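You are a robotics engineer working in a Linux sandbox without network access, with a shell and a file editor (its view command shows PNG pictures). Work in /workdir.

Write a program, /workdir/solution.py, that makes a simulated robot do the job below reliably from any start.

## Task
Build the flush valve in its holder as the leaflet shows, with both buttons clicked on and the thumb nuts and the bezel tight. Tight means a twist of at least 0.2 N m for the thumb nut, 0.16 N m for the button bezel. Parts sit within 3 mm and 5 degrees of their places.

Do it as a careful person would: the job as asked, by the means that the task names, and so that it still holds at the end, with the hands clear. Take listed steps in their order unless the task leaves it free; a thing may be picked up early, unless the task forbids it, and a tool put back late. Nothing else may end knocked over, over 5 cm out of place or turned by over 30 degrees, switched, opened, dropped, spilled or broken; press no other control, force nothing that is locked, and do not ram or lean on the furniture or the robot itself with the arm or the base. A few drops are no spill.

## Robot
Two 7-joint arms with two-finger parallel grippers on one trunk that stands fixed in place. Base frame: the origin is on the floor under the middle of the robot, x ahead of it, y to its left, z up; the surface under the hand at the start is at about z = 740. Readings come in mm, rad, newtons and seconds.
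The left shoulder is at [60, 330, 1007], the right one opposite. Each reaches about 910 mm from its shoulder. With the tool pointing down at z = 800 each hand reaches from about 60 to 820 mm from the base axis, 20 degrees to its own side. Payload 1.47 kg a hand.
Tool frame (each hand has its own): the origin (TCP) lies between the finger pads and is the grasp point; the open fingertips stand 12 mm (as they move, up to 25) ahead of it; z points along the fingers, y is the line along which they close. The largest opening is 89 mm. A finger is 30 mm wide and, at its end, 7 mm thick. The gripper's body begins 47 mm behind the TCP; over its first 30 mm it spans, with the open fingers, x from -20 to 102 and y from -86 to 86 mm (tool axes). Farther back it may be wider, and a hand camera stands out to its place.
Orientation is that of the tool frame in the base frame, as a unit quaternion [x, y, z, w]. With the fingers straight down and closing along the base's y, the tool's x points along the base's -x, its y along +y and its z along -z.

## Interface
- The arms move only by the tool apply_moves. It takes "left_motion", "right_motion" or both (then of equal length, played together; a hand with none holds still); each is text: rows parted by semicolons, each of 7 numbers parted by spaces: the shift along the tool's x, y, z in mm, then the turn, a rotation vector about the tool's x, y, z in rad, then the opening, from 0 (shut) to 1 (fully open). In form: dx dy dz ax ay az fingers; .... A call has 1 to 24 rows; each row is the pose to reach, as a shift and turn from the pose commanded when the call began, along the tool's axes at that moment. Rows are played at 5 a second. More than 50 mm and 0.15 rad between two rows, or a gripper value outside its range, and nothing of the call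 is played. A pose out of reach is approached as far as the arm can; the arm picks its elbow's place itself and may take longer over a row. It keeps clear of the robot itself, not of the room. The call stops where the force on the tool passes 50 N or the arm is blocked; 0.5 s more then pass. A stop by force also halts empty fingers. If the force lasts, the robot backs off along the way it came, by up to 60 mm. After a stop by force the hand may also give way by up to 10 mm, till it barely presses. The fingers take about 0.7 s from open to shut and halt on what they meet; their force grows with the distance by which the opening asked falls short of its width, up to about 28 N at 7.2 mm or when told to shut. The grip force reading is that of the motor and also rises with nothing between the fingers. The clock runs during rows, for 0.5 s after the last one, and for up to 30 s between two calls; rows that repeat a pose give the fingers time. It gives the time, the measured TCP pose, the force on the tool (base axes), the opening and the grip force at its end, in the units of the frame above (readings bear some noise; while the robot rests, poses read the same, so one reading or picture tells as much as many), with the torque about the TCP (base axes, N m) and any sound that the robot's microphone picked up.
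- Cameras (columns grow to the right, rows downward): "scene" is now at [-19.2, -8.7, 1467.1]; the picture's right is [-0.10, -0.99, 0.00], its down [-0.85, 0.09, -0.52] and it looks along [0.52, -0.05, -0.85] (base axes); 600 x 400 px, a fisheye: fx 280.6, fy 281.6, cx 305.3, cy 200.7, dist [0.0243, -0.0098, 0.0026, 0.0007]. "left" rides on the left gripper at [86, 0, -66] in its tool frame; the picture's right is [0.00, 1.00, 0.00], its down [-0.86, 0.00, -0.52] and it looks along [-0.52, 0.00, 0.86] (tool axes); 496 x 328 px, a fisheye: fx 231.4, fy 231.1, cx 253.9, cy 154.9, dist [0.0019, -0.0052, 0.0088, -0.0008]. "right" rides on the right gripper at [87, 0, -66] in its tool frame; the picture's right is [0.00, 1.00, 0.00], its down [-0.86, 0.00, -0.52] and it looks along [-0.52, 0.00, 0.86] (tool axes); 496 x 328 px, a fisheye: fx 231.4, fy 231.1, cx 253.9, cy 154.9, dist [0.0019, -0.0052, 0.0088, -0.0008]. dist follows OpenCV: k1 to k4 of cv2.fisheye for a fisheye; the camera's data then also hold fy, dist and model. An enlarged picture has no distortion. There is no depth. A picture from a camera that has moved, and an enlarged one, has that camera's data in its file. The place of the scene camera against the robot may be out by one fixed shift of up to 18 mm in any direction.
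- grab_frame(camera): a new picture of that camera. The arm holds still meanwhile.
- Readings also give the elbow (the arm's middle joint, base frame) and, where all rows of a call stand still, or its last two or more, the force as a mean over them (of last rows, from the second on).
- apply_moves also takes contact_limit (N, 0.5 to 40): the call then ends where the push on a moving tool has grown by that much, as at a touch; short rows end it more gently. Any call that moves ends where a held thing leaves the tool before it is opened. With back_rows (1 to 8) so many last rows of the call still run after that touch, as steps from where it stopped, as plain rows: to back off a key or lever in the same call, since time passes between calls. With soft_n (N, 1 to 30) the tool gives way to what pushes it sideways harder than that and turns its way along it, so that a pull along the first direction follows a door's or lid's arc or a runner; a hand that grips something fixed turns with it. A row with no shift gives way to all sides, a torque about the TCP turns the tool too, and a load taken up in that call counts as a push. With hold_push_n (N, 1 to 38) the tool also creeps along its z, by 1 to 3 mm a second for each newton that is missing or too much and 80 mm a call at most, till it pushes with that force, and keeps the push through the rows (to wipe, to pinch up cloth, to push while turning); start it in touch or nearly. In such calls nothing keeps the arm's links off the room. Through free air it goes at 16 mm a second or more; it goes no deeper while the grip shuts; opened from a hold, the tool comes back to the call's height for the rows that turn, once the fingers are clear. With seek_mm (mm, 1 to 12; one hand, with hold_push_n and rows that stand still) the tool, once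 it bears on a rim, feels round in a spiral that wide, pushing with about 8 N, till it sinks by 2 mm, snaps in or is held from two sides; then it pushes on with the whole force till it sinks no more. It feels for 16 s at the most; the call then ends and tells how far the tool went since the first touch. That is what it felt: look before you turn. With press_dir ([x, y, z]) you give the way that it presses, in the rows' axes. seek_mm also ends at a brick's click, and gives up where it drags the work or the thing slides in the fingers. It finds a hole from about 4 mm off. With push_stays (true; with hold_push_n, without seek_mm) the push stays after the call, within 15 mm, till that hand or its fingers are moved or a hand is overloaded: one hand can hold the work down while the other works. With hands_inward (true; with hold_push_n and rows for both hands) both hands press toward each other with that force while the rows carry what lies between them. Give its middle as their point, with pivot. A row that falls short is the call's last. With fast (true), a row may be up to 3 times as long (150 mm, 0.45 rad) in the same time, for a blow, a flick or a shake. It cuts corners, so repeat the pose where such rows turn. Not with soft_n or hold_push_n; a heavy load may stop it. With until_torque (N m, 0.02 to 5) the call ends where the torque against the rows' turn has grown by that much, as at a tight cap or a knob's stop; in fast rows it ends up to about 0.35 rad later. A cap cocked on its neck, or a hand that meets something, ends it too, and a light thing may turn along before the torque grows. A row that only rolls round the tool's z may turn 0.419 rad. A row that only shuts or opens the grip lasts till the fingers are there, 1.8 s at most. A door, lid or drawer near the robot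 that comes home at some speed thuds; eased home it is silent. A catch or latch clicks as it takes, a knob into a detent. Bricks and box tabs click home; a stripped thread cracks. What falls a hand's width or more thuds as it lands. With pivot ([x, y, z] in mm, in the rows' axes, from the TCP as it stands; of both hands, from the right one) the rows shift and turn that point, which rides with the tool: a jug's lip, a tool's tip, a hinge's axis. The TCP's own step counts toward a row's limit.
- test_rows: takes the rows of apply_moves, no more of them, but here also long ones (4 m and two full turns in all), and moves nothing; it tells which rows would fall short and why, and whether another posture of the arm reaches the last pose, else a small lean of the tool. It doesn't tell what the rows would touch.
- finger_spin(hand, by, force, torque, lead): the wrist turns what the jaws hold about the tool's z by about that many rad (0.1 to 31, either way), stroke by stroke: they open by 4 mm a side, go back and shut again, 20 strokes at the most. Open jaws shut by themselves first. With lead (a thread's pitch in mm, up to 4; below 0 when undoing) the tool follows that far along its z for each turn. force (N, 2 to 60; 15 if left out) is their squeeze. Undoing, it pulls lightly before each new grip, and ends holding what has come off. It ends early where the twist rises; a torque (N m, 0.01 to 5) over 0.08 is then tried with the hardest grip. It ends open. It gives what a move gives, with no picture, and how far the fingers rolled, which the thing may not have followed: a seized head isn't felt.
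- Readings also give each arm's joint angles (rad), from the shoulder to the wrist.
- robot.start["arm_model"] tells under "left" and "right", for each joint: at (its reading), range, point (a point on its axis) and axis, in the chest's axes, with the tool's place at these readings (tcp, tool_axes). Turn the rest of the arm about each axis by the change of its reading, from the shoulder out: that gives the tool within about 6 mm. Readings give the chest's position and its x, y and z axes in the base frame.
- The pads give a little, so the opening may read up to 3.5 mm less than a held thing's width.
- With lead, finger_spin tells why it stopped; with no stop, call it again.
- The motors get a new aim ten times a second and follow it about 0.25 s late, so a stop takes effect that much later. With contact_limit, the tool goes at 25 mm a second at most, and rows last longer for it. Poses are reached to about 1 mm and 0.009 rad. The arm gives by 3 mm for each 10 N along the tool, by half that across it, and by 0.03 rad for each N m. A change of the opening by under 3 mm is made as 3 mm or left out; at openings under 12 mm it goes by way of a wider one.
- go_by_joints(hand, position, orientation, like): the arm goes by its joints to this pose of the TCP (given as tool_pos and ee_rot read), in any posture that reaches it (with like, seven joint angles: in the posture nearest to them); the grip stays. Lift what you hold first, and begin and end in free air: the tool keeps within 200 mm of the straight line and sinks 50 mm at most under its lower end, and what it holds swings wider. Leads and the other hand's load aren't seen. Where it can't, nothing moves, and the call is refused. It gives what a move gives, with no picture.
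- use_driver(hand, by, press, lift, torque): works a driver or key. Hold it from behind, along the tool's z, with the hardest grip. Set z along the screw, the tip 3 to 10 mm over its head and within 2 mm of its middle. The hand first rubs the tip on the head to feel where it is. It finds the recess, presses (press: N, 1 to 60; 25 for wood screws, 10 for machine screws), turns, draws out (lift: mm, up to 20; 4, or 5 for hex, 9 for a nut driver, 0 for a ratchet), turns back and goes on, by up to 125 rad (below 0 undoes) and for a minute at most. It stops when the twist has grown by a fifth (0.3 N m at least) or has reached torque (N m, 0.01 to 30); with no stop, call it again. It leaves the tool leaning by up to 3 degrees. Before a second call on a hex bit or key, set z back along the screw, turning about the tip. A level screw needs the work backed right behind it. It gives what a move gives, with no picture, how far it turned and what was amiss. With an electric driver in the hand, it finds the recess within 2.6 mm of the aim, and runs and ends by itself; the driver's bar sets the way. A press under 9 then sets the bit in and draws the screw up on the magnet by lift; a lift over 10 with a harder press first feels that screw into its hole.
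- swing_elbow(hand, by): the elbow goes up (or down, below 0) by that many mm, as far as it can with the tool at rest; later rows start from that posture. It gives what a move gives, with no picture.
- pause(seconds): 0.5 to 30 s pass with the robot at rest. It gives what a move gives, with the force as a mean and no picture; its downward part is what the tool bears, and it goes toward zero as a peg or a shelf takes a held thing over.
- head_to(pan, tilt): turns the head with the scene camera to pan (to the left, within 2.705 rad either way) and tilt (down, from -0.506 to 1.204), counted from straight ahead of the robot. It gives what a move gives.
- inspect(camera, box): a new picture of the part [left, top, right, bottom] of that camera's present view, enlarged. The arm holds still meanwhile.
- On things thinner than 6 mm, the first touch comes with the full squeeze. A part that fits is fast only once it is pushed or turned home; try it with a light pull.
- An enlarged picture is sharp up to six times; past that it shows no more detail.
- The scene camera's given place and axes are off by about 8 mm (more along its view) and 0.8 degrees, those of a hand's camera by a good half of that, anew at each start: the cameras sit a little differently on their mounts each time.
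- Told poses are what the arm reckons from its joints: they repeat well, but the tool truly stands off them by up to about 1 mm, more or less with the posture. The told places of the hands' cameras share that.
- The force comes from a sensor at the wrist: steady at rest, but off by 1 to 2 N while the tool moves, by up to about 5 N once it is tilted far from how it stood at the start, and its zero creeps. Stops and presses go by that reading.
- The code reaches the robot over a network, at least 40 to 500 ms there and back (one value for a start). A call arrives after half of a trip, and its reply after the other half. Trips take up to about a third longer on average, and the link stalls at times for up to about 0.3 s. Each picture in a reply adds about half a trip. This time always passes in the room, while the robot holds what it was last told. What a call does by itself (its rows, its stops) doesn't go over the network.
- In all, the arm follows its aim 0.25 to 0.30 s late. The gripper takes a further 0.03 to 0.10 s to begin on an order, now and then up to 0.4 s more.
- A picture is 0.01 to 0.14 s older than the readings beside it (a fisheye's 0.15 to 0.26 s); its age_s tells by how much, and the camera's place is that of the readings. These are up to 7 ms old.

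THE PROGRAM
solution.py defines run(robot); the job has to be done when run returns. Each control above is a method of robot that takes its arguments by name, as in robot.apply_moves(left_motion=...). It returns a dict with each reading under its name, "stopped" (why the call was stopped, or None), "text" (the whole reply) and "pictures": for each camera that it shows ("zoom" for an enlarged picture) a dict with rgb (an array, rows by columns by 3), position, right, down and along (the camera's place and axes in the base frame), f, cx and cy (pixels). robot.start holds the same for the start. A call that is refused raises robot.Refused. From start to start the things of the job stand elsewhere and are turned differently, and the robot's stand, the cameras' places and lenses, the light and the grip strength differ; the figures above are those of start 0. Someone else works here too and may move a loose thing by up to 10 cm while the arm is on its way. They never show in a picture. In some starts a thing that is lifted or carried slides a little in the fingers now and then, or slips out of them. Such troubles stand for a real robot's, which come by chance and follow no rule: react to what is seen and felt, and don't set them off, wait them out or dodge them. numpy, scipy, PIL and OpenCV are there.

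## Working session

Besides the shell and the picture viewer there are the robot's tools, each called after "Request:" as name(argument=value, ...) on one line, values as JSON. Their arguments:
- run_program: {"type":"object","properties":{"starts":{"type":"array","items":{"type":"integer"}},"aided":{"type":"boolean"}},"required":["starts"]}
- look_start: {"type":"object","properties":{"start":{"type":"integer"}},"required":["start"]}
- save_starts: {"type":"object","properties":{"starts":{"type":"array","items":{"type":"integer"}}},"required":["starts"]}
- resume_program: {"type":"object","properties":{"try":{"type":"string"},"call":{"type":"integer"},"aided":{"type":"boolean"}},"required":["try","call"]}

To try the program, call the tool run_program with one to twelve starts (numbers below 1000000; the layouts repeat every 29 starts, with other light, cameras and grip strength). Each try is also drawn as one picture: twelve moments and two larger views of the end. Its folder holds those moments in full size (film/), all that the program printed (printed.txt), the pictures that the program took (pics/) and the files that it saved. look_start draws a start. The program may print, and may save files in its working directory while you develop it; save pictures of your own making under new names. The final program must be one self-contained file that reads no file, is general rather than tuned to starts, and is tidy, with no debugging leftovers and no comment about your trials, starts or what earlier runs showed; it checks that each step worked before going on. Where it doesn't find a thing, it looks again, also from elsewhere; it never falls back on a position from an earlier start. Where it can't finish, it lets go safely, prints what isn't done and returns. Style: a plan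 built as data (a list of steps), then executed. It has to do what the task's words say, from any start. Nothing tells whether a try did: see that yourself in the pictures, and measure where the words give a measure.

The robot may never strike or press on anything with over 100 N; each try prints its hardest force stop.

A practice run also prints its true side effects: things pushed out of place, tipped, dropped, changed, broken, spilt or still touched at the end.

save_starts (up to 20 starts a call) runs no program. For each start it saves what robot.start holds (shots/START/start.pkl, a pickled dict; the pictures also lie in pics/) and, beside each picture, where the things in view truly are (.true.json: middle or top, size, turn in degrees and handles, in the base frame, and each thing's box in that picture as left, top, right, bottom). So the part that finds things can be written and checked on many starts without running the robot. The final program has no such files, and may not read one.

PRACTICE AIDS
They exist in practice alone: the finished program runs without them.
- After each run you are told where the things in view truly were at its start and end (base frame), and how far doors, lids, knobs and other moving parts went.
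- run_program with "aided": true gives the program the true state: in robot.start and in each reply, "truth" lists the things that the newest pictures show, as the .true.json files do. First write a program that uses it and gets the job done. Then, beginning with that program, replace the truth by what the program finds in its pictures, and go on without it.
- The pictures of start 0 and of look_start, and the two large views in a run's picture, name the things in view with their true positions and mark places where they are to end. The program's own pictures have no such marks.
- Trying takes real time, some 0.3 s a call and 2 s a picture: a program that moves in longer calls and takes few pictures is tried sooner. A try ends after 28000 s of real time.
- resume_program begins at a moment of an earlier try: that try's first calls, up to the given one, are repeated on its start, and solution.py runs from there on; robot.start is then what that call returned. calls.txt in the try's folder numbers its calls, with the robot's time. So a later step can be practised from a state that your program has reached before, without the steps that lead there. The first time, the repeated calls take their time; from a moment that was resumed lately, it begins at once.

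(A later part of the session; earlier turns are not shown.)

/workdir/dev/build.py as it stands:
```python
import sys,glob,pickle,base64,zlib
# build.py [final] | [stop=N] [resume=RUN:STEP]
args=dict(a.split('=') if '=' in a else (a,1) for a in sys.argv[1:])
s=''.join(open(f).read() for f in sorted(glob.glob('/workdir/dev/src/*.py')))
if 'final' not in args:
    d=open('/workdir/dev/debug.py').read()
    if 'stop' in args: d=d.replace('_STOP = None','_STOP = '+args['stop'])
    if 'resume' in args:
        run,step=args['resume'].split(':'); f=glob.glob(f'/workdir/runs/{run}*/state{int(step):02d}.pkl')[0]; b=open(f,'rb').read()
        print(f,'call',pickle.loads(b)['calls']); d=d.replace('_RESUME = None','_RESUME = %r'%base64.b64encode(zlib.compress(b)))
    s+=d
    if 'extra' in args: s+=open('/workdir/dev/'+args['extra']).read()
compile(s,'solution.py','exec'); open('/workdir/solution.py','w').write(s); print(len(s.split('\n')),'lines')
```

```bash
cd /workdir; cat dev/src/90_plan.py; cat dev/st.py dev/env.py dev/x_drop.py dev/pic.py dev/ed.py
```

```text
# ---------------------------------------------------------------- the steps

@dataclass(frozen=True)
class Survey:
    name: str

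    def do(self, job):
        overview = job.overview()
        job.find_holder(overview)
        job.survey(overview)


@dataclass(frozen=True)
class MakeRoom:
    """Moves aside, while that can still be done, the parts that the growing valve would hem in."""
    name: str
    fits: tuple

    def hemmed_in(self, job):
        future = copy(job.table)
        future.built = dict(future.built)
        for step in self.fits:
            part = future.next_for(step)
            if part and not any(Planner(job.arms, future, part).grips(part)):
                yield part
            future.swap(part)
            future.settle(step)

    def do(self, job):
        for _ in range(4):
            if not any(map(job.shunt, self.hemmed_in(job))):
                break


@dataclass(frozen=True)
class Fit:
    """Puts a part on its host. Heights are those of the part's underside above the table."""
    name: str
    shape: Shape
    host: 'Fit' = None    # the step that put in place what it goes onto
    y: float = 0.0
    entry: float = 0.0    # where it first meets what is already built
    guided: float = 0.0   # below this, it can only slide on to its seat
    seat: float = 0.0     # where it comes to rest
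    sinks: float = 0.0    # how much further it goes when it is clicked or screwed home
    drop: float = 1.5     # how far above its seat it is let go
    yaw: float = 0.0
    low: float = None     # how far down the fingers reach, if less far than usual
    square: bool = False  # whether the hand has to be upright
    push: float = 0.0     # the force that a push fit takes

    @property
    def place(self):
        return shift(0, self.y, self.seat) @ turn(z=self.yaw)

    def body(self, frame):
        return Body(self.shape, frame @ self.place)

    def do(self, job):
        excess = job.check_seat(self) if self in job.table.built else None
        if excess is None:
            excess = job.check_seat(self, self.bring(job))
        if excess is not None and excess > SEATED:
            excess = job.push_down(self, self.push or 15)
        if excess is None or excess > SEATED:
            raise Trouble(f'the {self.shape.name} is not on its seat')
        job.table.settle(self)

    def bring(self, job):
        for _ in range(6):
            move = job.fetch(self)
            if not move.final:
                job.put_down(move)
                continue
            arm = move.grip.arm
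            try:
                self.insert(job, move)
            finally:
                # Even a part that slipped from the fingers may have fallen onto its seat.
                if arm.load is None:
                    job.table.settle(self)
            job.leave(arm, self)
            return arm
        raise Trouble(f'the {self.shape.name} cannot be brought within reach')

    def line_up(self, job, arm, height):
        """Measures the held part against its host, and brings it right over it."""
        mouth = carry(job.table.frame, [0, self.y, self.entry])
        held = arm.held
        view = arm.view((held.middle + mouth) / 2, max(held.ball[1] + 25, 0.9 * norm(held.middle - mouth), 75))
        if not job.weigh_up(arm, view):
            raise Trouble(f'the {self.shape.name} does not sit in the fingers as it should')
        frame = job.sight(view, self.host, mouth, arm.held)
        goal = shift(*carry(frame, [0, self.y, self.entry])[:2], TABLE + height) @ turn(z=attitude(frame)[0] + self.yaw)
        tool = job.tool_for(arm, goal)
        arm.go(raised(tool, 2))
        arm.go(tool)
        return goal

    def insert(self, job, move):
        arm = move.grip.arm
        job.travel(arm, arm.drawn_in(raised(move.release, move.rise + 25)))
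        self.line_up(job, arm, self.entry + 5)
        job.link.sounds.clear()
        for _ in range(4):
            if self.slide_on(arm, self.line_up(job, arm, self.entry + 3)):
                break
            arm.go(raised(arm.pose, TABLE + self.entry + 8 - arm.held.origin[2]), step=8)
        else:
            raise Trouble(f'the {self.shape.name} does not go on')
        job.let_go(arm, move.opening)

    def slide_on(self, arm, goal):
        """Lowers the part from just over its host; True if it gets far enough to be let go."""
        def lower(over):
            end = np.r_[over[:2], TABLE + self.seat + self.drop]
            return arm.feel(shift(*end - carry(arm.aim, arm.load.origin)) @ arm.aim, force=5, step=2)

        def is_guided():
            return arm.held.origin[2] < TABLE + self.guided

        through = lower(goal[:3, 3])
        for _ in range(2):
            if not through and not is_guided():
                arm.seek(self.push or 8)
                if not self.push:
                    arm.ease()
                    through = lower(arm.held.origin)
        if not through and self.push:
            arm.shove(self.push)
        return through or is_guided()


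@dataclass(frozen=True)
class Click:
    """Presses a button home with the shut fingertips."""
    name: str
    fit: Fit

    def do(self, job):
        if self.fit not in job.table.built:
            self.fit.do(job)
        excess = job.push_down(self.fit, 38)
        if excess is None or excess > SEATED or 'snap' not in ' '.join(job.link.sounds):
            raise Trouble(f'the {self.fit.shape.name} has not clicked')
        job.table.settle(self.fit, sunk=True)


@dataclass(frozen=True)
class Tighten:
    """Screws a part down until it has twice stood the torque (N m)."""
    name: str
    fit: Fit
    lead: float
    torque: float

    def do(self, job):
        step, hold = self.fit, self.fit.shape.hold
        if step not in job.table.built:
            step.do(job)
        height = step.seat - step.sinks + max(hold.low, 4) + tip_of(hold.width)
        arm, tool = job.hover(step, height, hold.width + 8, range(0, 360, 30))
        if not arm.feel(tool):
            raise Trouble(f'the fingers touched something beside the {step.shape.name}')
        firm = 0
        for _ in range(int(step.sinks / self.lead / 2) + 4):
            arm.go(shift(*tool[:3, 3] - arm.pose[:3, 3]) @ arm.pose)
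            firm = firm + 1 if arm.spin(self.lead, self.torque) else 0
            if firm == 2:
                break
        job.leave(arm, step)
        excess = job.check_seat(step, arm)
        if firm == 2 and excess is not None and excess > SEATED - step.sinks:
            excess = job.push_down(step, 5)
        if firm < 2 or excess is None or excess > SEATED - step.sinks:
            raise Trouble(f'the {step.shape.name} is not tight on its seat')
        job.table.settle(step, sunk=True)


@dataclass(frozen=True)
class StandBack:
    name: str

    def do(self, job):
        job.recover()
        for arm in job.arms:
            job.park(arm)


FOOTING = Fit('the base, which is in the holder', BASE)


def make_plan():
    """The leaflet's steps. The holder's +y end is the one that the valve's axis is nearer to."""
    tube = Fit('put the overflow tube on the seal', TUBE, FOOTING, VALVE_Y, 88, 53, 46)
    bridge = Fit('put the bridge on the columns', BRIDGE, FOOTING, 0, 160.5, 141, 136)
    nuts = [Fit('put a thumb nut on its column', NUT, bridge, COLUMN_Y * end, 160.5, 156.5, 152.5, sinks=7.5)
            for end in ENDS]
    buttons = [Fit('put the large button on its rod', LARGE_BUTTON, bridge, VALVE_Y - ROD_Y, 186, 180, 168,
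                   sinks=1, drop=8.5, yaw=-90, square=True),
               Fit('put the small button on its rod', SMALL_BUTTON, bridge, VALVE_Y + ROD_Y, 191, 180, 168,
                   sinks=1, drop=9.5, yaw=90, low=16, square=True)]
    bezel = Fit('put the bezel over the buttons', BEZEL, bridge, VALVE_Y, 191, 165, 161, sinks=6)
    steps = [
        Fit('push the seal onto its seat', SEAL, FOOTING, VALVE_Y, 88, 82, 42, drop=0.0, square=True, push=36),
        tube,
        Fit('put the large float on the tube', LARGE_FLOAT, tube, VALVE_Y, 144, 139.5, 52, drop=12, low=15),
        Fit('put the first collar on the tube', COLLAR, tube, VALVE_Y, 144, 139.5, 78),
        Fit('put the small float on the tube', SMALL_FLOAT, tube, VALVE_Y, 144, 139.5, 93),
        Fit('put the second collar on the tube', COLLAR, tube, VALVE_Y, 144, 139.5, 115),
        *(Fit('put a spacer on its column', SPACER, FOOTING, COLUMN_Y * end, 160.5, 100, 36) for end in ENDS),
        bridge,
        *(step for nut in nuts for step in (nut, Tighten('tighten the thumb nut', nut, lead=1.25, torque=0.3))),
        *(Fit('put a push rod into the bridge', ROD, bridge, VALVE_Y + ROD_Y * end, 167, 160, 148) for end in ENDS),
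        *(step for button in buttons for step in (button, Click('click the button on', button))),
        bezel, Tighten('tighten the bezel', bezel, lead=2.0, torque=0.25),
    ]
    fits = tuple(step for step in steps if isinstance(step, Fit))
    return [Survey('find the holder and the parts'), MakeRoom('make room about the holder', fits), *steps]


def carry_out(job, step):
    """Does a step, and tries again until it is done or the same thing keeps going wrong."""
    job.setbacks.clear()
    troubles = Counter()
    while max(troubles.values(), default=0) < 4 and troubles.total() < 10:
        try:
            if troubles:
                job.recover()
            return step.do(job)
        except Trouble as trouble:
            print(f'{step.name}: {trouble}')
            troubles[str(trouble)] += 0.5 if isinstance(trouble, Slip) else 1
    raise GiveUp(f'too much went wrong in trying to {step.name}')


def run(robot):
    plan = make_plan()
    job = Job(robot, Counter([RACK] + [step.shape for step in plan if isinstance(step, Fit)]))
    for steps in (plan, [StandBack('let go and take the hands clear')]):
        try:
            while steps:
                carry_out(job, steps[0])
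                print('done:', steps.pop(0).name)
        except GiveUp as reason:
            print(f'stopped: {reason}')
            print('not done:', '; '.join(step.name for step in steps))
exec(open('/workdir/dev/env.py').read())
import pickle
_SHAPES = {v.name: v for v in list(globals().values()) if isinstance(v, Shape) and v is not HOLDER}
_src=open('/workdir/dev/debug.py').read(); exec(_src[_src.index('def _table(S):'):_src.index('_RESUME = None')])
class FakeLink:
    def __init__(s,n=0): s.readings=pickle.load(open(f'/workdir/shots/{n}/start.pkl','rb'))
def load_state(run,i):
    S=pickle.load(open(sorted(glob.glob(f'/workdir/runs/{run}*/state{i:02d}.pkl'),key=len)[0],'rb')); L=FakeLink()
    return _table(S),[Arm(L,'left'),Arm(L,'right')],S
def load_view(run,i):
    D=pickle.load(open(sorted(glob.glob(f'/workdir/runs/{run}*/v{i:04d}.pkl'),key=len)[0],'rb')); T=D['told']
    v=View(dict(rgb=cv2.imdecode(D['png'],1),f=D['f'],cx=D['c'][0],cy=D['c'][1],position=T[:3,3],right=T[:3,0],down=T[:3,1],along=T[:3,2]),inv(T)@D['camera'],[Body(fingers(round(D['w'])),D['tool'])])
    return v,(_table(D['state']) if D['state']['open'] else None),D
import re
def cases(kind,name='',runs=('03','04','05')):
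    out=[]
    for d in sorted(sum((glob.glob(f'/workdir/runs/{r}*/') for r in runs),[])):
        for l in open(d+'log.txt'):
            if l[11:].strip().startswith(kind+' ') and name in l and glob.glob(d+'v%04d.pkl'%int(l[:4])): r=d.split('/')[-2]; out.append((r,int(l[:4]),l))
    return out
def truth_of(D,b):
    c=[t for t in D['truth'] if t['name']==b.shape.name]
    return min(c,key=lambda t:norm(np.array(t['centre'])-b.ball[0])) if c else None
import json
def overviews(run):
    """[(call, view, table state after)]"""
    d=glob.glob(f'/workdir/runs/{run}/')[0]; tiles=[]
    for f in sorted(glob.glob(d+'pics/*_zoom.json'),key=lambda f:int(f.split('/')[-1].split('_')[0])):
        j=json.load(open(f))
        if j['position'][2]>1350: tiles.append((f,j))
    calls=[int(l[:4]) for l in open(d+'log.txt') if l[11:].startswith('survey')]
    out=[]
    for k,c in enumerate(calls):
        if len(tiles)<6*k+6: break
        vs=sorted(int(f[-8:-4]) for f in glob.glob(d+'v*.pkl')); n=min([v for v in vs if v>c] or [vs[-1]])
        D=pickle.load(open(d+'v%04d.pkl'%n,'rb'))
        v=View(mosaic([dict(j,rgb=cv2.imread(f[:-4]+'png')[...,::-1].copy()) for f,j in tiles[6*k:6*k+6]]),D['state']['head'])
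        out.append((c,v,_table(D['state'])))
    return out
def true_body(t):
    s=_SHAPES[t['name']]
    return t
import glob,sys,time
sys.path.insert(0,'/workdir/dev')
for _f in sorted(glob.glob('/workdir/dev/src/*.py')): exec(compile(open(_f).read(),_f,'exec'))
np.set_printoptions(precision=2,suppress=True,linewidth=170)
def draw(view,bodies,scale=1.0,others=(),col=(255,0,255),im=None):
    if im is None: im=cv2.resize(view.rgb,None,fx=scale,fy=scale,interpolation=cv2.INTER_CUBIC)
    for b in bodies:
        P,_=b.edges(view.eye,[*view.screens,*[o for o in others if o is not b]])
        for u,v in (view.project(P)+.5)*scale-.5:
            u,v=int(round(u)),int(round(v))
            if 0<=u<im.shape[1]-1 and 0<=v<im.shape[0]-1: im[v:v+1+(scale>1.5),u:u+1+(scale>1.5)]=col
    return im
def show(ims,cols=None,size=None,name='/tmp/t.png'):
    if size: ims=[cv2.resize(i,None,fx=size/max(i.shape[:2]),fy=size/max(i.shape[:2]),interpolation=cv2.INTER_AREA) for i in ims]
    H=max(i.shape[0] for i in ims); W=max(i.shape[1] for i in ims); cols=cols or len(ims)
    ims=[np.pad(i,((0,H-i.shape[0]),(0,W-i.shape[1]),(0,0))) for i in ims]
    while len(ims)%cols: ims.append(ims[0]*0)
    cv2.imwrite(name,np.vstack([np.hstack(ims[i:i+cols]) for i in range(0,len(ims),cols)])[...,::-1])
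def quat_pose(p,R):
    T=shift(*p); T[:3,:3]=R; return T
def yaw_of(T): return np.degrees(np.arctan2(T[1,0],T[0,0]))
STARTS=(1,2,3,5,7,9,10,12,13,16,17,18)
def all_truth(D):
    T={}
    for d in D:
        for t in d['truth']: T[(t['name'],tuple(t['centre']))]=t
    return list(T.values())
def holder_xy(T): return np.mean([t['centre'][:2] for t in T if 'rod' in t['name']],0)+[30,285]

# ---- practice only: lets parts fall on the way, to exercise the recovery
_rng = np.random.default_rng(int(_time.time() * 1e6) % 2 ** 32)
_D['cap'] = 4800
_X = dict(armed=False, at=None, share=0.6, near=0.0, tighten=False, only=None)
@_wrap(Job, 'travel')
def _(old, s, arm, goal, *a):
    if _X['armed'] and arm.load:
        _X['armed'] = False; _X['at'] = _rng.uniform(0, min(apart(arm.pose, goal), _X['near'] or 1e9)); _X['goal'] = goal
    return old(s, arm, goal, *a)
@_wrap(Arm, 'play')
def _(old, s, poses, **k):
    if _X['at'] is not None and s.load:
        hit = [i for i, p in enumerate(poses[:22]) if apart(p, _X['goal']) <= _X['at'] + 5]
        if hit:
            _X['at'] = None; name = s.load.shape.name; i = hit[0]; key = s.side + '_motion'
            first = s.rows(poses[:i])[key]; s.asked = s.gripped + 9; rest = s.rows(poses[i:i + 2])[key]
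            s.link.call('apply_moves', **{key: first + '; ' + rest if i else rest}); s.aim = s.pose; where = s.held; s.load = None
            s.link.call('pause', seconds=3); T = []
            for cam in ('scene', s.side): T += s.link.call('grab_frame', camera=cam).get('truth') or []
            tb = _D['job'].table; T = [t for t in T if t['name'] == name and all(norm(b.ball[0] - t['centre']) > 8 for b in tb.things() if b.shape.name == name)]
            o = tb.frame[:3, 3]; f = lambda p: ','.join('%d' % x for x in np.array(p) - o)
            log('DROP', name.split()[-1], f(where.middle), '->', *(['%s t%d' % (f(t['centre']), t['tilt']) for t in T[-1:]] or ['?']))
            raise Slip(f'the {name} has slipped out of the fingers')
    return old(s, poses, **k)
_carry_out2 = carry_out
def carry_out(job, step):
    if isinstance(step, Tighten) and not _X['tighten'] or isinstance(step, Fit) and step.host not in job.table.built or isinstance(step, Click) and step.fit not in job.table.built:
        _D['index'] += 1; return
    _X['at'] = None
    _X['armed'] = isinstance(step, Fit) and _rng.random() < _X['share'] and (not _X['only'] or step.shape in _X['only'])
    try: _carry_out2(job, step)
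    except GiveUp as e:
        log('PRINT GIVEUP', e)
        if not isinstance(step, Fit) or step.shape in (SPACER, BRIDGE, ROD, SEAL): raise
        job.recover(); job.table.needed[step.shape] -= job.table.missing(step.shape) > 0
exec(open('/workdir/dev/env.py').read())
# pic.py RUN n1 n2 ... [size=N] : overlays side by side
size=330; fs=[]; run=None; cols=None
for a in sys.argv[1:]:
    if a.startswith('size='): size=int(a[5:])
    elif a.startswith('cols='): cols=int(a[5:])
    elif 'start' in a: run=a
    else: fs.append(sorted(glob.glob(f'/workdir/runs/{run}/d{int(a):04d}_*.jpg'))[-1])
show([cv2.imread(f)[...,::-1] for f in fs],size=size,cols=cols); print([f.split('/')[-1] for f in fs])
def sub(f,a,b,n=1):
    s=open(f).read(); assert s.count(a)>=1,(f,a); open(f,'w').write(s.replace(a,b) if n==0 else s.replace(a,b,n))
def between(f,a,b,new):
    s=open(f).read(); i=s.index(a); j=s.index(b,i+1) if b else len(s); open(f,'w').write(s[:i]+new+s[j:])
R='/workdir/dev/src/'
G,S,GR,V,A,T,PL,J,P=[R+n+'.py' for n in ('20_geom','30_shapes','35_gripper','40_vision','50_arm','60_table','70_planner','80_job','90_plan')]; D='/workdir/dev/debug.py'
```

```bash
cd /workdir; python dev/build.py; cat dev/debug.py; ls runs | tail -12; cat dev/odd.sh
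```

```text
2164 lines

# ======================= development only =======================
import time as _time, pickle as _pickle, base64 as _b64, traceback as _tb, zlib as _zlib
np.set_printoptions(precision=1, suppress=True, linewidth=200)
_D = dict(job=None, calls=0, t0=_time.time(), truth=[], pic=0, view=None, step='')
def log(*a):
    t = _D['job'].link.readings['time_s'] if _D['job'] else 0
    with open('log.txt', 'a') as f: f.write('%4d %5.0f %s\n' % (_D['calls'], t, ' '.join(str(x) for x in a)))
_print = print
def print(*a):
    log('PRINT', *[str(x)[:200] for x in a])
    if str(a[0]).startswith('stopped'): _print(*a)
def _pz(P): return '%s h%.0f t%.1f' % (P[:3, 3], heading_of(P), tilt_of(P))
def _true(b):
    c = [t for t in _D['truth'] if t['name'] == b.shape.name]
    if not c: return ''
    t = min(c, key=lambda t: norm(np.array(t['centre']) - b.ball[0]))
    return 'truth %s y%s t%s z%s' % (t['centre'], t['yaw'], t['tilt'], t['foot_top_z'][0])
def _bd(b): return '%s %s rot%s r%.2f' % (b.shape.name, b.origin, untwist(b.pose)[3:], b.rating)
def _save(view, bodies, tag, others=()):
    im = view.rgb.copy()
    for b in bodies:
        for u, v in np.int32(np.rint(view.project(b.edges(view.eye, [*view.screens, *[o for o in others if o is not b]])[0]))):
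            if 0 <= u < im.shape[1] and 0 <= v < im.shape[0]: im[v, u] = (255, 0, 255); im[v, min(u + 1, im.shape[1] - 1)] = (255, 0, 255)
    cv2.imwrite('d%04d_%s.jpg' % (_D['calls'], tag.replace(' ', '_')), im[..., ::-1], [1, 88])
def _wrap(cls, name):
    def deco(f):
        old = getattr(cls, name); setattr(cls, name, lambda self, *a, **k: f(old, self, *a, **k))
    return deco
@_wrap(Link, 'call')
def _(old, s, c, **k):
    _D['calls'] += 1
    if _time.time() - _D['t0'] > _D.get('cap', 4200): raise RuntimeError('dev time cap')
    try: r = old(s, c, **k)
    except Trouble as e: log('   REFUSED', c, e); raise
    if r.get('truth'): _D['truth'] = r['truth']
    side = k.get('hand') or ('left' if 'left_motion' in k else 'right')
    opts = {a: b for a, b in k.items() if 'motion' not in a}
    odd = [l for l in r['text'].split('\n') if l.startswith(('heard', 'fingers rolled', 'strokes', 'seek', 'felt', 'since')) or 'reach' in l and 'every row' not in l or 'short' in l]
    if c in ('apply_moves', 'finger_spin', 'test_rows') and (r['stopped'] or odd or k.get('hold_push_n', 0) > 1):
        log('   ', c, opts, '|', r.get(side + '_tool_pos'), 'F', r.get(side + '_contact_force'), 'w', r.get(side + '_grip_width'), (r['stopped'] or '').replace('the force on the tool changed by as much as was asked; the commanded pose now lies on the row', 'TOUCH')[:40 if 'contact_limit' in k else 200], [o[:150] for o in odd])
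    return r
@_wrap(Arm, 'play')
def _(old, s, poses, **k):
    try: return old(s, poses, **k)
    finally:
        R = s.link.readings
        with open('moves.txt', 'a') as f: f.write('%4d %s n%d aim %s got %s F%s w%.1f/%.1f %s\n' % (_D['calls'], s.side[0], len(poses), _pz(poses[-1]), _pz(s.pose), R[s.side + '_contact_force'], s.opening, s.asked, str(k or '') + str(s.joints)))
@_wrap(Arm, 'view')
def _(old, s, *a):
    v = old(s, *a); _D['view'] = v
    with open('v%04d.pkl' % _D['calls'], 'wb') as f:
        _pickle.dump(dict(png=cv2.imencode('.png', v.rgb)[1], told=v.told, camera=v.camera, f=v.focal, c=v.centre, tool=s.pose, w=s.opening, state=_state(), truth=_D['truth']), f)
    return v
@_wrap(Job, 'find_holder')
def _(old, s, v):
    old(s, v); log('holder', s.table.frame[:3, 3], attitude(s.table.frame), [untwist(a.camera_error) for a in s.arms], untwist(s.head_error))
@_wrap(Job, 'survey')
def _(old, s, v, *a, **k):
    old(s, v, *a, **k); _save(v, s.table.things(), 'survey', s.table.things())
    log('survey', [(b.shape.name, int(b.origin[0]), int(b.origin[1]), round(b.rating, 2)) for b in s.table.loose if b.rating < 0.6], 'missing', [x.name for x in s.table.needed if s.table.missing(x)])
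@_wrap(Job, 'search')
def _(old, s, shape, *a): log('SEARCH', shape.name); return old(s, shape, *a)
@_wrap(Job, 'choose')
def _(old, s, part, *a, **k):
    t = _time.time(); m = old(s, part, *a, **k)
    if m is None: log('PRINT no move', part.shape.name); return m
    log('  choose', m.grip.arm.side, _pz(m.grip.tool), 'w%.0f/%.0f' % (m.grip.width, m.grip.opening), '->', _pz(m.release), 'cost %.1f' % m.cost, 'FINAL' if m.final else 'STOP', '%.1fs' % (_time.time() - t)); return m
@_wrap(Job, 'take')
def _(old, s, part, m): log('TAKE', '%s%.0f%s' % (m.grip.arm.side[0].upper(), tilt_of(m.grip.tool), '' if m.final else '>')); return old(s, part, m)
@_wrap(Table, 'refresh')
def _(old, s, v, wanted=None):
    _D['quiet'] = True; r = old(s, v, wanted); _D['quiet'] = False
    _save(v, s.things(), 'refresh', s.things()); log('  refresh', _bd(r) + ' ' + _true(r) if r else None); return r
@_wrap(Table, 'spot')
def _(old, s, v, b, *a, **k):
    r = old(s, v, b, *a, **k)
    if not _D.get('quiet'): _save(v, [r or b], 'spot'); log('  spot', _bd(r) if r else None)
    return r
_weigh_up = Job.weigh_up
def _w(arm, v):
    before = arm.held; ok = _weigh_up(arm, v); r = arm.held; r.rating = v.support(r); _save(v, [r], 'held')
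    d = np.r_[arm.pose[:3, :3].T @ (r.middle - before.middle), arm.pose[:3, :3].T @ untwist(r.pose @ inv(before.pose))[3:]]
    log('  held', _bd(r), 'd', d, _true(r)); return ok
Job.weigh_up = staticmethod(_w)
@_wrap(Job, 'sight')
def _(old, s, v, host, point, held):
    r = old(s, v, host, point, held); b = Body(host.shape, r @ host.place); o = [*s.table.things(s.table.built[host]), held]
    _save(v, [b, held], 'sight', o); log('  sight', host.shape.name, carry(r, carry(inv(s.table.frame), point)) - point, 'yaw %.1f sup %.2f' % (attitude(r)[0], v.support(b, o))); return r
@_wrap(Job, 'check_seat')
def _(old, s, step, arm=None):
    r = old(s, step, arm); b = s.table.built.get(step) or step.body(s.table.frame); _save(_D['view'], [b], 'seat', s.table.things())
    log('  seat', None if r is None else round(r, 1), _bd(b), _true(b)); return r
@_wrap(Job, 'push_down')
def _(old, s, *a):
    r = old(s, *a); log('PRINT felt:', None if r is None else round(r, 1)); return r
@_wrap(Fit, 'slide_on')
def _(old, s, arm, goal, *a, **k):
    e = arm.held.origin - goal[:3, 3]; r = old(s, arm, goal, *a, **k)
    log('  slide', r, 'err', e, 'bottom', arm.held.origin, 'F', arm.link.readings[arm.side + '_contact_force']); return r
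_SHAPES = {v.name: v for v in list(globals().values()) if isinstance(v, Shape) and v is not HOLDER}
def _state():
    j = _D['job']; t = j.table; plan = [FOOTING] + make_plan(); P = lambda b: (b.shape.name, b.pose, b.rating)
    return dict(block=t.block and t.block.pose, built=[(plan.index(k), b.pose) for k, b in t.built.items()], loose=[P(b) for b in t.loose],
                clutter=[c.shape.prisms[0].polygon for c in t.clutter], open=None if t.open is None else (np.packbits(t.open), t.open.shape), needed={k.name: v for k, v in t.needed.items()},
                head=j.head_error, model={a.side: a.model for a in j.arms}, index=_D.get('index'),
                arms=[dict(mount=a.mount, camera_error=a.camera_error, asked=a.asked, gripped=a.gripped, load=a.load and P(a.load), lens=dict(a.lens, rgb=a.lens['rgb'].shape)) for a in j.arms])
def _table(S):
    t = Table(Counter({_SHAPES[k]: v for k, v in S['needed'].items()})); plan = [FOOTING] + make_plan()
    def B(n, p, r=0): b = Body(_SHAPES[n], p); b.rating = r; return b
    t.block = Body(BLOCK, S['block']); t.built = {plan[i]: Body(plan[i].shape, p) for i, p in S['built']}; t.loose = [B(*x) for x in S['loose']]
    t.clutter = [Body(Shape('clutter', [Prism(p, 0, 270)]), shift(z=TABLE)) for p in S['clutter']]
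    t.open = np.unpackbits(S['open'][0])[:np.prod(S['open'][1])].reshape(S['open'][1]) > 0
    return t
_RESUME = None
_STOP = None
_carry_out, _run, _make_plan, _Job = carry_out, run, make_plan, Job.__init__
def _init(self, robot, needed):
    if _RESUME:
        S = _pickle.loads(_zlib.decompress(_b64.b64decode(_RESUME))); _D['skip'] = S['index']; _D['calls'] = S['calls']
        robot.start['arm_model'] = S['model']; robot.start['pictures'] = {k: dict(a['lens'], rgb=np.zeros(a['lens']['rgb'])) for k, a in zip(('left', 'right'), S['arms'])}
    _Job(self, robot, needed); _D['job'] = self
    if _RESUME:
        self.table = _table(S); self.head_error = S['head']
        for a, d in zip(self.arms, S['arms']): a.mount, a.camera_error, a.asked = d['mount'], d['camera_error'], d['asked']
Job.__init__ = _init
def carry_out(job, step):
    _D['index'] = _D.get('index', -1) + 1
    if _D['index'] < _D.get('skip', 0): return
    if isinstance(step, StandBack): log('STEP 99', step.name); return _carry_out(job, step)
    if _STOP is not None and _D['index'] == _STOP: raise GiveUp('(dev stop)')
    job.link.call('pause', seconds=0.5)
    log('STEP', _D['index'], step.name, 'real %.0f' % (_time.time() - _D['t0']))
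    _pickle.dump(dict(_state(), calls=_D['calls']), open('state%02d.pkl' % _D['index'], 'wb'))
    return _carry_out(job, step)
def run(robot):
    try: _run(robot)
    except Exception: log(_tb.format_exc()); _print(_tb.format_exc()[-500:])
    log('END real %.0f' % (_time.time() - _D['t0']))
040_start6
040_start7
041_start1
041_start11
041_start17
041_start18
041_start19
041_start3
041_start4
041_start5
041_start8
041_start9
# only the steps with something unusual
python /workdir/dev/sm.py "$@" | grep -E "^==|SEARCH|DROP|STUCK|REFUSED|CRASH|held\(|seek.*seek|sNone|\[[0-9]+ [a-zA-Z]" | cut -c1-${W:-420}
```

```bash
cd /workdir; for s in 11 18 3 1 9 19 5; do echo "== $s"; grep -n -A14 'DROP seal' runs/041_start$s/log.txt | cut -c1-170 | head -16; done
```

```text
== 11
15:  64   117 DROP seal 1,4,192 -> 106,74,8 t0
16-  64   117 PRINT push the seal onto its seat: the valve seal has slipped out of the fingers
17-  74   132   seat None valve seal [595.4  49.7 782. ] rot[ 0.   0.  -0.3] r0.00 truth [702.0, 119.0, 748.0] y71.0 t0 z740.0
18-  74   132 SEARCH valve seal
19-  83   140 survey [('valve seal', 1011, -492, 0.49)] missing []
20-  83   140 PRINT no move valve seal
21-  87   151   refresh None
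22-  87   151 SEARCH valve seal
23-  91   155   refresh None
24- 100   163 survey [('valve seal', 1011, -492, 0.47)] missing []
25- 100   163 PRINT no move valve seal
26- 104   174   refresh None
27- 104   174 SEARCH valve seal
28- 108   178   refresh None
29- 117   186 survey [('valve seal', 1011, -492, 0.51)] missing []
== 18
16:  68   109 DROP seal 56,19,191 -> 70,168,8 t0
17-  68   109 PRINT push the seal onto its seat: the valve seal has slipped out of the fingers
18-  69   110 SEARCH valve seal
19-  78   116 survey [('valve seal', 857, -388, 0.49)] missing []
20-  79   116   choose right [ 846.2 -385.   774.3] h-15 t45.0 w20/34 -> [573.8  29.8 775.3] h15 t45.0 cost 6.9 STOP 1.1s
21-  83   123   refresh None
22-  83   123 SEARCH valve seal
23-  87   126   refresh None
24-  96   133 survey [('valve seal', 857, -388, 0.49)] missing []
25-  97   133   choose right [ 846.4 -385.2  774.3] h-15 t45.0 w20/34 -> [573.8  29.8 775.3] h15 t45.0 cost 6.9 STOP 1.1s
26- 101   140   refresh None
27- 101   140 SEARCH valve seal
28- 105   144   refresh None
29- 114   150 survey [('valve seal', 857, -388, 0.51)] missing []
30- 115   150   choose right [ 846.4 -385.2  774.3] h-15 t45.0 w20/34 -> [573.8  29.8 775.3] h15 t45.0 cost 6.9 STOP 1.1s
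== 3
16:  64    99 DROP seal -58,144,191 -> -133,200,13 t142
17-  64    99 PRINT push the seal onto its seat: the valve seal has slipped out of the fingers
18-  74   113   seat None valve seal [544.8 149.6 782. ] rot[0.  0.  0.3] r0.00 truth [411.0, 345.0, 753.0] y125.0 t142 z726.0
19-  74   113 SEARCH valve seal
20-  83   118 survey [('valve seal', 956, -387, 0.49)] missing []
21-  83   118 PRINT no move valve seal
22-  87   126   refresh None
23-  87   126 SEARCH valve seal
24-  91   130   refresh None
25- 100   136 survey [('valve seal', 956, -387, 0.46)] missing []
26- 100   136 PRINT no move valve seal
27- 104   144   refresh None
28- 104   144 SEARCH valve seal
29- 108   148   refresh None
30- 117   154 survey [('valve seal', 956, -387, 0.45)] missing []
== 1
16:  64   106 DROP seal -23,70,189 -> 119,51,8 t180
17-  64   106 PRINT push the seal onto its seat: the valve seal has slipped out of the fingers
18-  74   119   seat None valve seal [594.3 100.3 782. ] rot[ 0.   0.  -0.1] r0.00 truth [714.0, 147.0, 748.0] y116.0 t180 z740.0
19-  74   119 SEARCH valve seal
20-  83   126 survey [('valve seal', 724, 149, 0.5)] missing []
21-  84   126   choose left [724.1 149.7 771. ] h0 t0.0 w20/34 -> [594.3 100.3 813. ] h-45 t-0.0 cost 4.8 FINAL 0.7s
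22-  87   134   refresh valve seal [713.1 147.6 756. ] rot[  0. 180.   0.] r0.82 truth [714.0, 147.0, 748.0] y116.0 t180 z740.0
23-  88   134   choose left [712.2 148.1 766.6] h-30 t15.0 w57/71 -> [458.4  38.6 767.6] h-30 t15.0 cost 2.8 STOP 1.2s
24-  88   134 TAKE L15>
25-  92   140   spot valve seal [712.6 147.3 756. ] rot[  0. 180.  -0.] r1.00
26-  96   146   spot valve seal [712.9 147.1 756. ] rot[  0. 180.  -0.] r0.99
27-  99   149 PRINT push the seal onto its seat: the fingers did not close on the valve seal as they should
28- 101   152   choose left [712.9 147.1 763.4] h60 t0.0 w57/71 -> [459.3  38.1 764.4] h60 t-0.0 cost 3.9 STOP 1.1s
29- 104   158   refresh valve seal [713.3 148.  756. ] rot[ -0. 180.   0.] r0.87 truth [714.0, 147.0, 748.0] y116.0 t180 z740.0
30- 105   158   choose left [713.3 148.  763.4] h60 t0.0 w57/71 -> [459.3  38.1 764.4] h60 t-0.0 cost 3.9 STOP 1.2s
== 9
23:  90   158 DROP seal 0,5,191 -> -85,-2,15 t15
24-  90   158 PRINT push the seal onto its seat: the valve seal has slipped out of the fingers
25- 100   173   seat None valve seal [695.8 149.4 782. ] rot[ 0.   0.  -0.7] r0.00 truth [610.0, 142.0, 755.0] y73.0 t15 z737.0
26- 100   173 SEARCH valve seal
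27- 109   180 survey [('float collar', 560, -242, 0.0), ('valve seal', 1115, -377, 0.43)] missing []
28- 109   180 PRINT no move valve seal
29- 113   189   refresh None
30- 113   189 SEARCH valve seal
31- 117   193   refresh None
32- 126   200 survey [('float collar', 560, -242, 0.0)] missing ['valve seal']
33- 130   209   refresh None
34- 134   214   refresh None
35- 139   224   refresh None
36- 143   229   refresh None
37- 148   238   refresh None
== 19
17:  66   109 DROP seal -55,133,191 -> -66,176,27 t53
18-  66   109 PRINT push the seal onto its seat: the valve seal has slipped out of the fingers
19-  77   128   seat None valve seal [596.1 -49.8 782. ] rot[ 0.   0.  -0.3] r0.00 truth [530.0, 122.0, 767.0] y-52.0 t53 z733.0
20-  77   128 SEARCH valve seal
21-  91   144 survey [('small flush button', 538, -206, 0.54)] missing ['valve seal', 'thumb nut']
22-  95   152   refresh None
23- 100   163   refresh None
24- 105   172   refresh None
25- 109   177   refresh None
26- 113   182   refresh None
27- 118   191   refresh None
28- 122   196   refresh None
29- 127   204   refresh None
30- 127   204 PRINT GIVEUP the valve seal is nowhere to be seen
31- 127   204 PRINT stopped: the valve seal is nowhere to be seen
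== 5
24:  82   114 DROP seal -8,41,191 -> 12,254,18 t180
25-  82   114 PRINT push the seal onto its seat: the valve seal has slipped out of the fingers
26-  92   126   seat None valve seal [594.2  99.9 782. ] rot[0.  0.  0.2] r0.00 truth [607.0, 349.0, 758.0] y50.0 t180 z750.0
27-  92   126 SEARCH valve seal
28- 101   132 survey [('valve seal', 1011, -435, 0.44)] missing []
29- 101   132 PRINT no move valve seal
30- 105   138   refresh None
31- 105   138 SEARCH valve seal
32- 109   142   refresh None
33- 118   148 survey [] missing ['valve seal']
34- 122   154   refresh None
35- 126   158   refresh None
36- 131   167   refresh None
37- 135   171   refresh None
38- 140   178   refresh None
```

```bash
cd /workdir; python dev/pic.py 041_start11 83 041_start18 78 size=900 cols=1
```

```text
['d0083_survey.jpg', 'd0078_survey.jpg']
```

View /tmp/t.png

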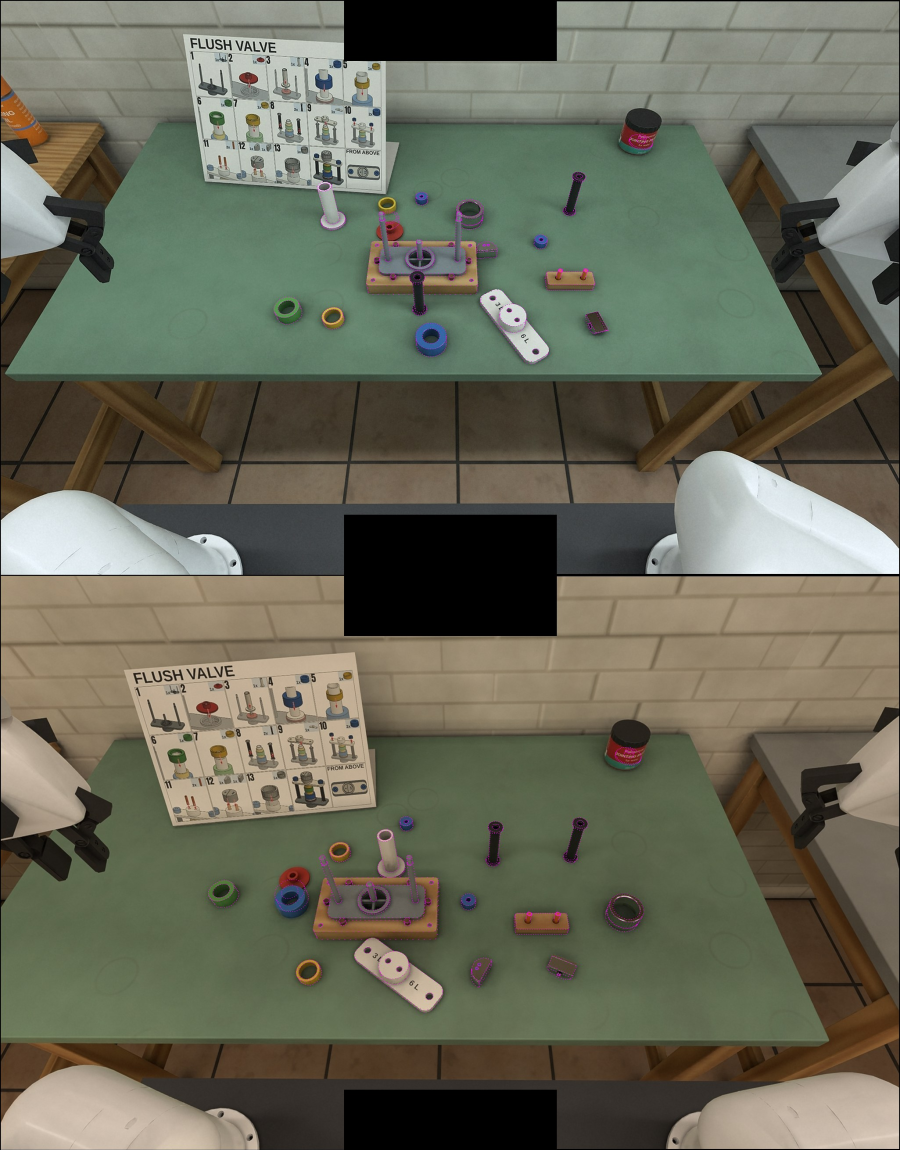

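```bash
cd /workdir; grep -h DROP runs/041_*/log.txt | cut -c12- | sort; echo; grep -l "slipped" runs/03*/log.txt runs/040*/log.txt | wc -l; ls -d runs/03* runs/040* | wc -l; for f in $(grep -l "slipped" runs/03*/log.txt runs/040*/log.txt); do d=$(dirname $f); grep "slipped" $f | while read n t rest; do echo "$d $n $(echo $rest | sed 's/.*: the//;s/has slipped.*//') $(grep "^ *$n " $d/moves.txt | cut -c1-60)"; done; done
```

```text
DROP bezel 75,-122,214 -> 117,-248,16 t0
DROP bridge -114,-11,124 -> -113,-8,15 t0
DROP bridge -84,-32,203 -> -108,27,18 t172
DROP button -74,-446,58 -> -48,-441,12 t0
DROP collar -153,106,190 -> 237,164,19 t90
DROP collar 95,189,190 -> 52,168,7 t180
DROP collar 95,58,125 -> 95,52,7 t0
DROP float -15,40,194 -> 50,286,11 t0
DROP float -29,55,194 -> -67,92,-729 t0
DROP float 0,3,194 -> -1705,1446,-717 t90
DROP float 0,4,195 -> -31,52,49 t0
DROP nut 28,99,186 -> 0,125,7 t180
DROP rod -17,-175,236 -> -17,-205,4 t90
DROP seal -23,70,189 -> 119,51,8 t180
DROP seal -55,133,191 -> -66,176,27 t53
DROP seal -58,144,191 -> -133,200,13 t142
DROP seal -8,41,191 -> 12,254,18 t180
DROP seal 0,5,145 -> -137,55,8 t0
DROP seal 0,5,191 -> -85,-2,15 t15
DROP seal 1,4,192 -> 106,74,8 t0
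DROP seal 56,19,191 -> 70,168,8 t0
DROP spacer -77,-216,163 -> -107,-271,50 t0
DROP spacer 33,-44,220 -> 76,-197,13 t90
DROP spacer 51,-194,161 -> -7,-235,13 t90
DROP tube -82,268,231 -> -98,310,49 t0
DROP tube 0,36,232 -> -6,195,20 t97

10
36
runs/030_start5 65  valve seal    65 l n13 aim [594.1  99.8 894. ] h-45 t-0.0 got [549.4 362
runs/034_start3 99  overflow tube    99 l n6 aim [544.7 149.6 965.8] h-30 t-0.0 got [544.5 150.
runs/034_start4 642  small flush button   642 r n14 aim [439.5  24.3 844.2] h60 t0.0 got [ 478.5 -165
runs/034_start5 167  float collar   167 l n4 aim [746.9 367.  951.9] h135 t0.1 got [746.5 367.3
runs/034_start9 85  valve seal    85 l n3 aim [648.6 303.  818.3] h-30 t-0.0 got [649.  303.
runs/034_start9 695  small flush button   695 r n9 aim [533.6 129.2 799.5] h60 t46.3 got [533.  129.8
runs/034_start9 779  small flush button   779 l n10 aim [535.4  55.6 850.3] h269 t15.2 got [ 535.    
runs/038_start4 815  small flush button   815 l n9 aim [436.2  74.8 799. ] h268 t-28.6 got [435.8  74
runs/039_start9 725  small flush button   725 r n22 aim [529.9  57.5 836.5] h-0 t0.3 got [521.1 123.2
runs/040_start12 99  overflow tube    99 r n3 aim [770.8  27.8 888.4] h15 t30.0 got [770.9  27.2
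runs/040_start12 698  small flush button   698 r n27 aim [445.  -18.6 842.2] h-60 t-30.2 got [441.2 -5
runs/040_start12 812  button bezel   812 r n11 aim [ 595.    -0.4 1004.5] h30 t-0.0 got [ 681.3 
runs/040_start12 1092  button bezel  1092 r n3 aim [432.4  -3.2 826.1] h41 t14.8 got [432.6  -2.7
runs/040_start15 167  float collar   167 l n3 aim [704.6  59.7 905. ] h-45 t-0.1 got [704.9  60.
runs/040_start16 314  column spacer   314 r n11 aim [ 594.9   28.3 1046.3] h30 t-0.0 got [ 594.6 
runs/040_start16 378  column spacer   378 l n3 aim [466.9 109.9 816. ] h239 t60.0 got [466.9 110.
runs/040_start16 1041  button bezel  1041 l n9 aim [804.5   3.7 913.2] h-30 t30.0 got [803.7   4.
```

```bash
cd /workdir; grep -E "^ *(9[0-9]|11[0-9]) " runs/041_start1/moves.txt | cut -c1-150; sed -n '/^ 86[0-9]/,/^ 900/p' runs/041_start8/log.txt | cut -c1-200 | head -30
```

```text
  90 l n1 aim [712.2 148.1 789.5] h-30 t15.0 got [712.7 147.7 790.7] h-30 t15.0 F[-0.2, 0.1, -0.2] w71.0/70.8 [ 0.4  0.8 -0.2  1.6  0.4  0.6 -0.5]
  93 l n1 aim [711.8 147.7 789.5] h-30 t15.0 got [711.4 147.5 789.2] h-30 t15.0 F[-0.4, -0.1, -0.2] w71.0/70.8 [ 0.4  0.8 -0.2  1.6  0.4  0.6 -0.5]
  94 l n6 aim [711.8 147.7 766.6] h-30 t15.0 got [710.8 147.8 766.4] h-30 t15.0 F[-0.2, 0.0, 0.0] w71.0/70.8 {'contact_limit': 6.0}[ 0.4  0.8 -0.2  1.
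  97 l n1 aim [712.  147.6 766.6] h-30 t15.0 got [712.2 148.1 766.7] h-30 t15.0 F[-0.1, -0.1, -0.1] w71.0/70.8 [ 0.4  0.8 -0.2  1.6  0.4  0.6 -0.5]
  98 l n1 aim [712.1 147.8 766.6] h-30 t15.0 got [712.2 148.1 767.2] h-30 t15.0 F[-0.1, -0.1, 0.7] w49.1/48.8 [ 0.4  0.8 -0.2  1.6  0.4  0.6 -0.5]
  99 l n1 aim [712.1 147.9 766.8] h-30 t15.0 got [712.3 148.  766.3] h-30 t15.0 F[-0.2, 0.0, -0.3] w71.4/70.8 [ 0.4  0.8 -0.2  1.6  0.4  0.6 -0.5]
 110 l n1 aim [713.7 147.8 786.2] h60 t0.0 got [713.6 147.2 787.2] h60 t0.2 F[0.2, -0.1, -0.2] w71.0/70.8 [ 0.6  1.  -0.5  1.1  0.5  1.1  1.1]
 111 l n6 aim [713.7 147.8 763.4] h60 t0.0 got [713.5 148.1 762.9] h60 t0.2 F[0.1, 0.0, -0.4] w71.0/70.8 {'contact_limit': 6.0}[ 0.6  1.  -0.5  1.1  0
 114 l n1 aim [713.4 147.7 763.4] h60 t0.0 got [713.6 148.3 763. ] h60 t0.2 F[0.3, 0.0, -0.4] w71.0/70.8 [ 0.6  1.  -0.5  1.1  0.5  1.1  1.1]
 115 l n1 aim [713.5 147.9 763.3] h60 t0.1 got [713.8 147.5 763.3] h60 t-0.2 F[0.4, -0.2, 0.4] w49.1/48.8 [ 0.6  1.  -0.5  1.1  0.5  1.1  1.1]
 116 l n1 aim [713.6 147.7 763.3] h60 t-0.0 got [713.8 148.4 763.4] h60 t-0.2 F[0.1, 0.2, -0.4] w71.4/70.8 [ 0.6  1.  -0.5  1.1  0.5  1.1  1.1]
 117 l n9 aim [713.8 148.4 893.4] h60 t-0.2 got [713.7 148.5 893.6] h60 t-0.2 F[0.1, 0.1, -0.5] w71.4/70.8 [ 0.6  0.9 -0.5  1.   0.4  1.3  1.1]
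 119 l n18 aim [712.  149.1 888.1] h-45 t30.0 got [711.9 148.3 888.1] h-45 t30.1 F[-0.3, -0.1, -0.1] w88.9/88.7 [ 0.2  0.5  0.   1.7  0.6  0.5 -1. ]
 862  1225   refresh column spacer [407.  274.6 753. ] rot[ 46.2  81.1 -46.2] r0.92 truth [434.0, 232.0, 753.0] y-149.0 t90 z738.0
 863  1225     test_rows {} | None F None w None  ['right hand would fall short: row 7, 8, 9 (row 7: the arm would meet the other arm; short by 6.0 mm and 0.087 rad; another posture of the arm reaches
 864  1225     test_rows {} | None F None w None  ['right hand would fall short: row 7, 8, 9 (row 7: the arm would meet the other arm; short by 6.0 mm and 0.087 rad; another posture of the arm reaches
 865  1225   choose right [461.2 183.  767.4] h121 t60.0 w26/40 -> [ 681.  -127.8  847.5] h105 t-30.0 cost 10.6 STOP 3.1s
 865  1225 TAKE R60>
 870  1234   spot column spacer [407.7 274.3 753. ] rot[ 46.2  81.1 -46.2] r0.95
 872  1238     apply_moves {'contact_limit': 6.0} | [461.6, 183.3, 779.1] F [-0.7, -0.6, 0.6] w 39.6 stopped in row 9 (right hand): TOUCH's l []
 872  1238 PRINT put a spacer on its column: the fingers touched something beside the column spacer
 874  1240     test_rows {} | None F None w None  ['right hand would fall short: row 6, 7, 8 (row 6: the arm would meet the other arm; short by 5.0 mm and 0.087 rad; another posture of the arm reaches
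 875  1240     test_rows {} | None F None w None  ['right hand would fall short: row 6, 7, 8 (row 6: the arm would meet the other arm; short by 5.0 mm and 0.087 rad; another posture of the arm reaches
 882  1255     test_rows {} | None F None w None  ['right hand would fall short: row 9, 10, 11 (row 9: the arm would meet the other arm; short by 7.0 mm and 0.105 rad; another posture of the arm reach
 883  1255   choose right [461.9 182.7 767.4] h121 t60.0 w26/40 -> [ 681.  -127.8  847.5] h105 t-30.0 cost 10.6 STOP 11.5s
 887  1261   refresh column spacer [406.7 274.8 753. ] rot[ 46.3  81.1 -46.3] r0.92 truth [434.0, 232.0, 753.0] y-149.0 t90 z738.0
 888  1261     test_rows {} | None F None w None  ['right hand would fall short: row 7, 8, 9 (row 7: the arm would meet the other arm; short by 6.0 mm and 0.105 rad; another posture of the arm reaches
 889  1261     test_rows {} | None F None w None  ['right hand would fall short: row 7, 8, 9 (row 7: the arm would meet the other arm; short by 6.0 mm and 0.105 rad; another posture of the arm reaches
 890  1261   choose right [461.  183.2 767.4] h121 t60.0 w26/40 -> [ 681.  -127.8  847.5] h105 t-30.0 cost 10.6 STOP 3.3s
 890  1261 TAKE R60>
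 895  1271   spot column spacer [407.7 274.7 753. ] rot[ 46.2  81.1 -46.2] r0.94
 897  1275     apply_moves {'contact_limit': 6.0} | [461.8, 183.4, 779.6] F [0.0, -0.7, -0.1] w 39.9 stopped in row 9 (right hand): TOUCH's l []
 897  1275 PRINT put a spacer on its column: the fingers touched something beside the column spacer
 899  1277     test_rows {} | None F None w None  ['right hand would fall short: row 6, 7, 8 (row 6: the arm would meet the other arm; short by 6.0 mm and 0.105 rad; another posture of the arm reaches
 900  1277     test_rows {} | None F None w None  ['right hand would fall short: row 6, 7, 8 (row 6: the arm would meet the other arm; short by 6.0 mm and 0.105 rad; another posture of the arm reaches
```

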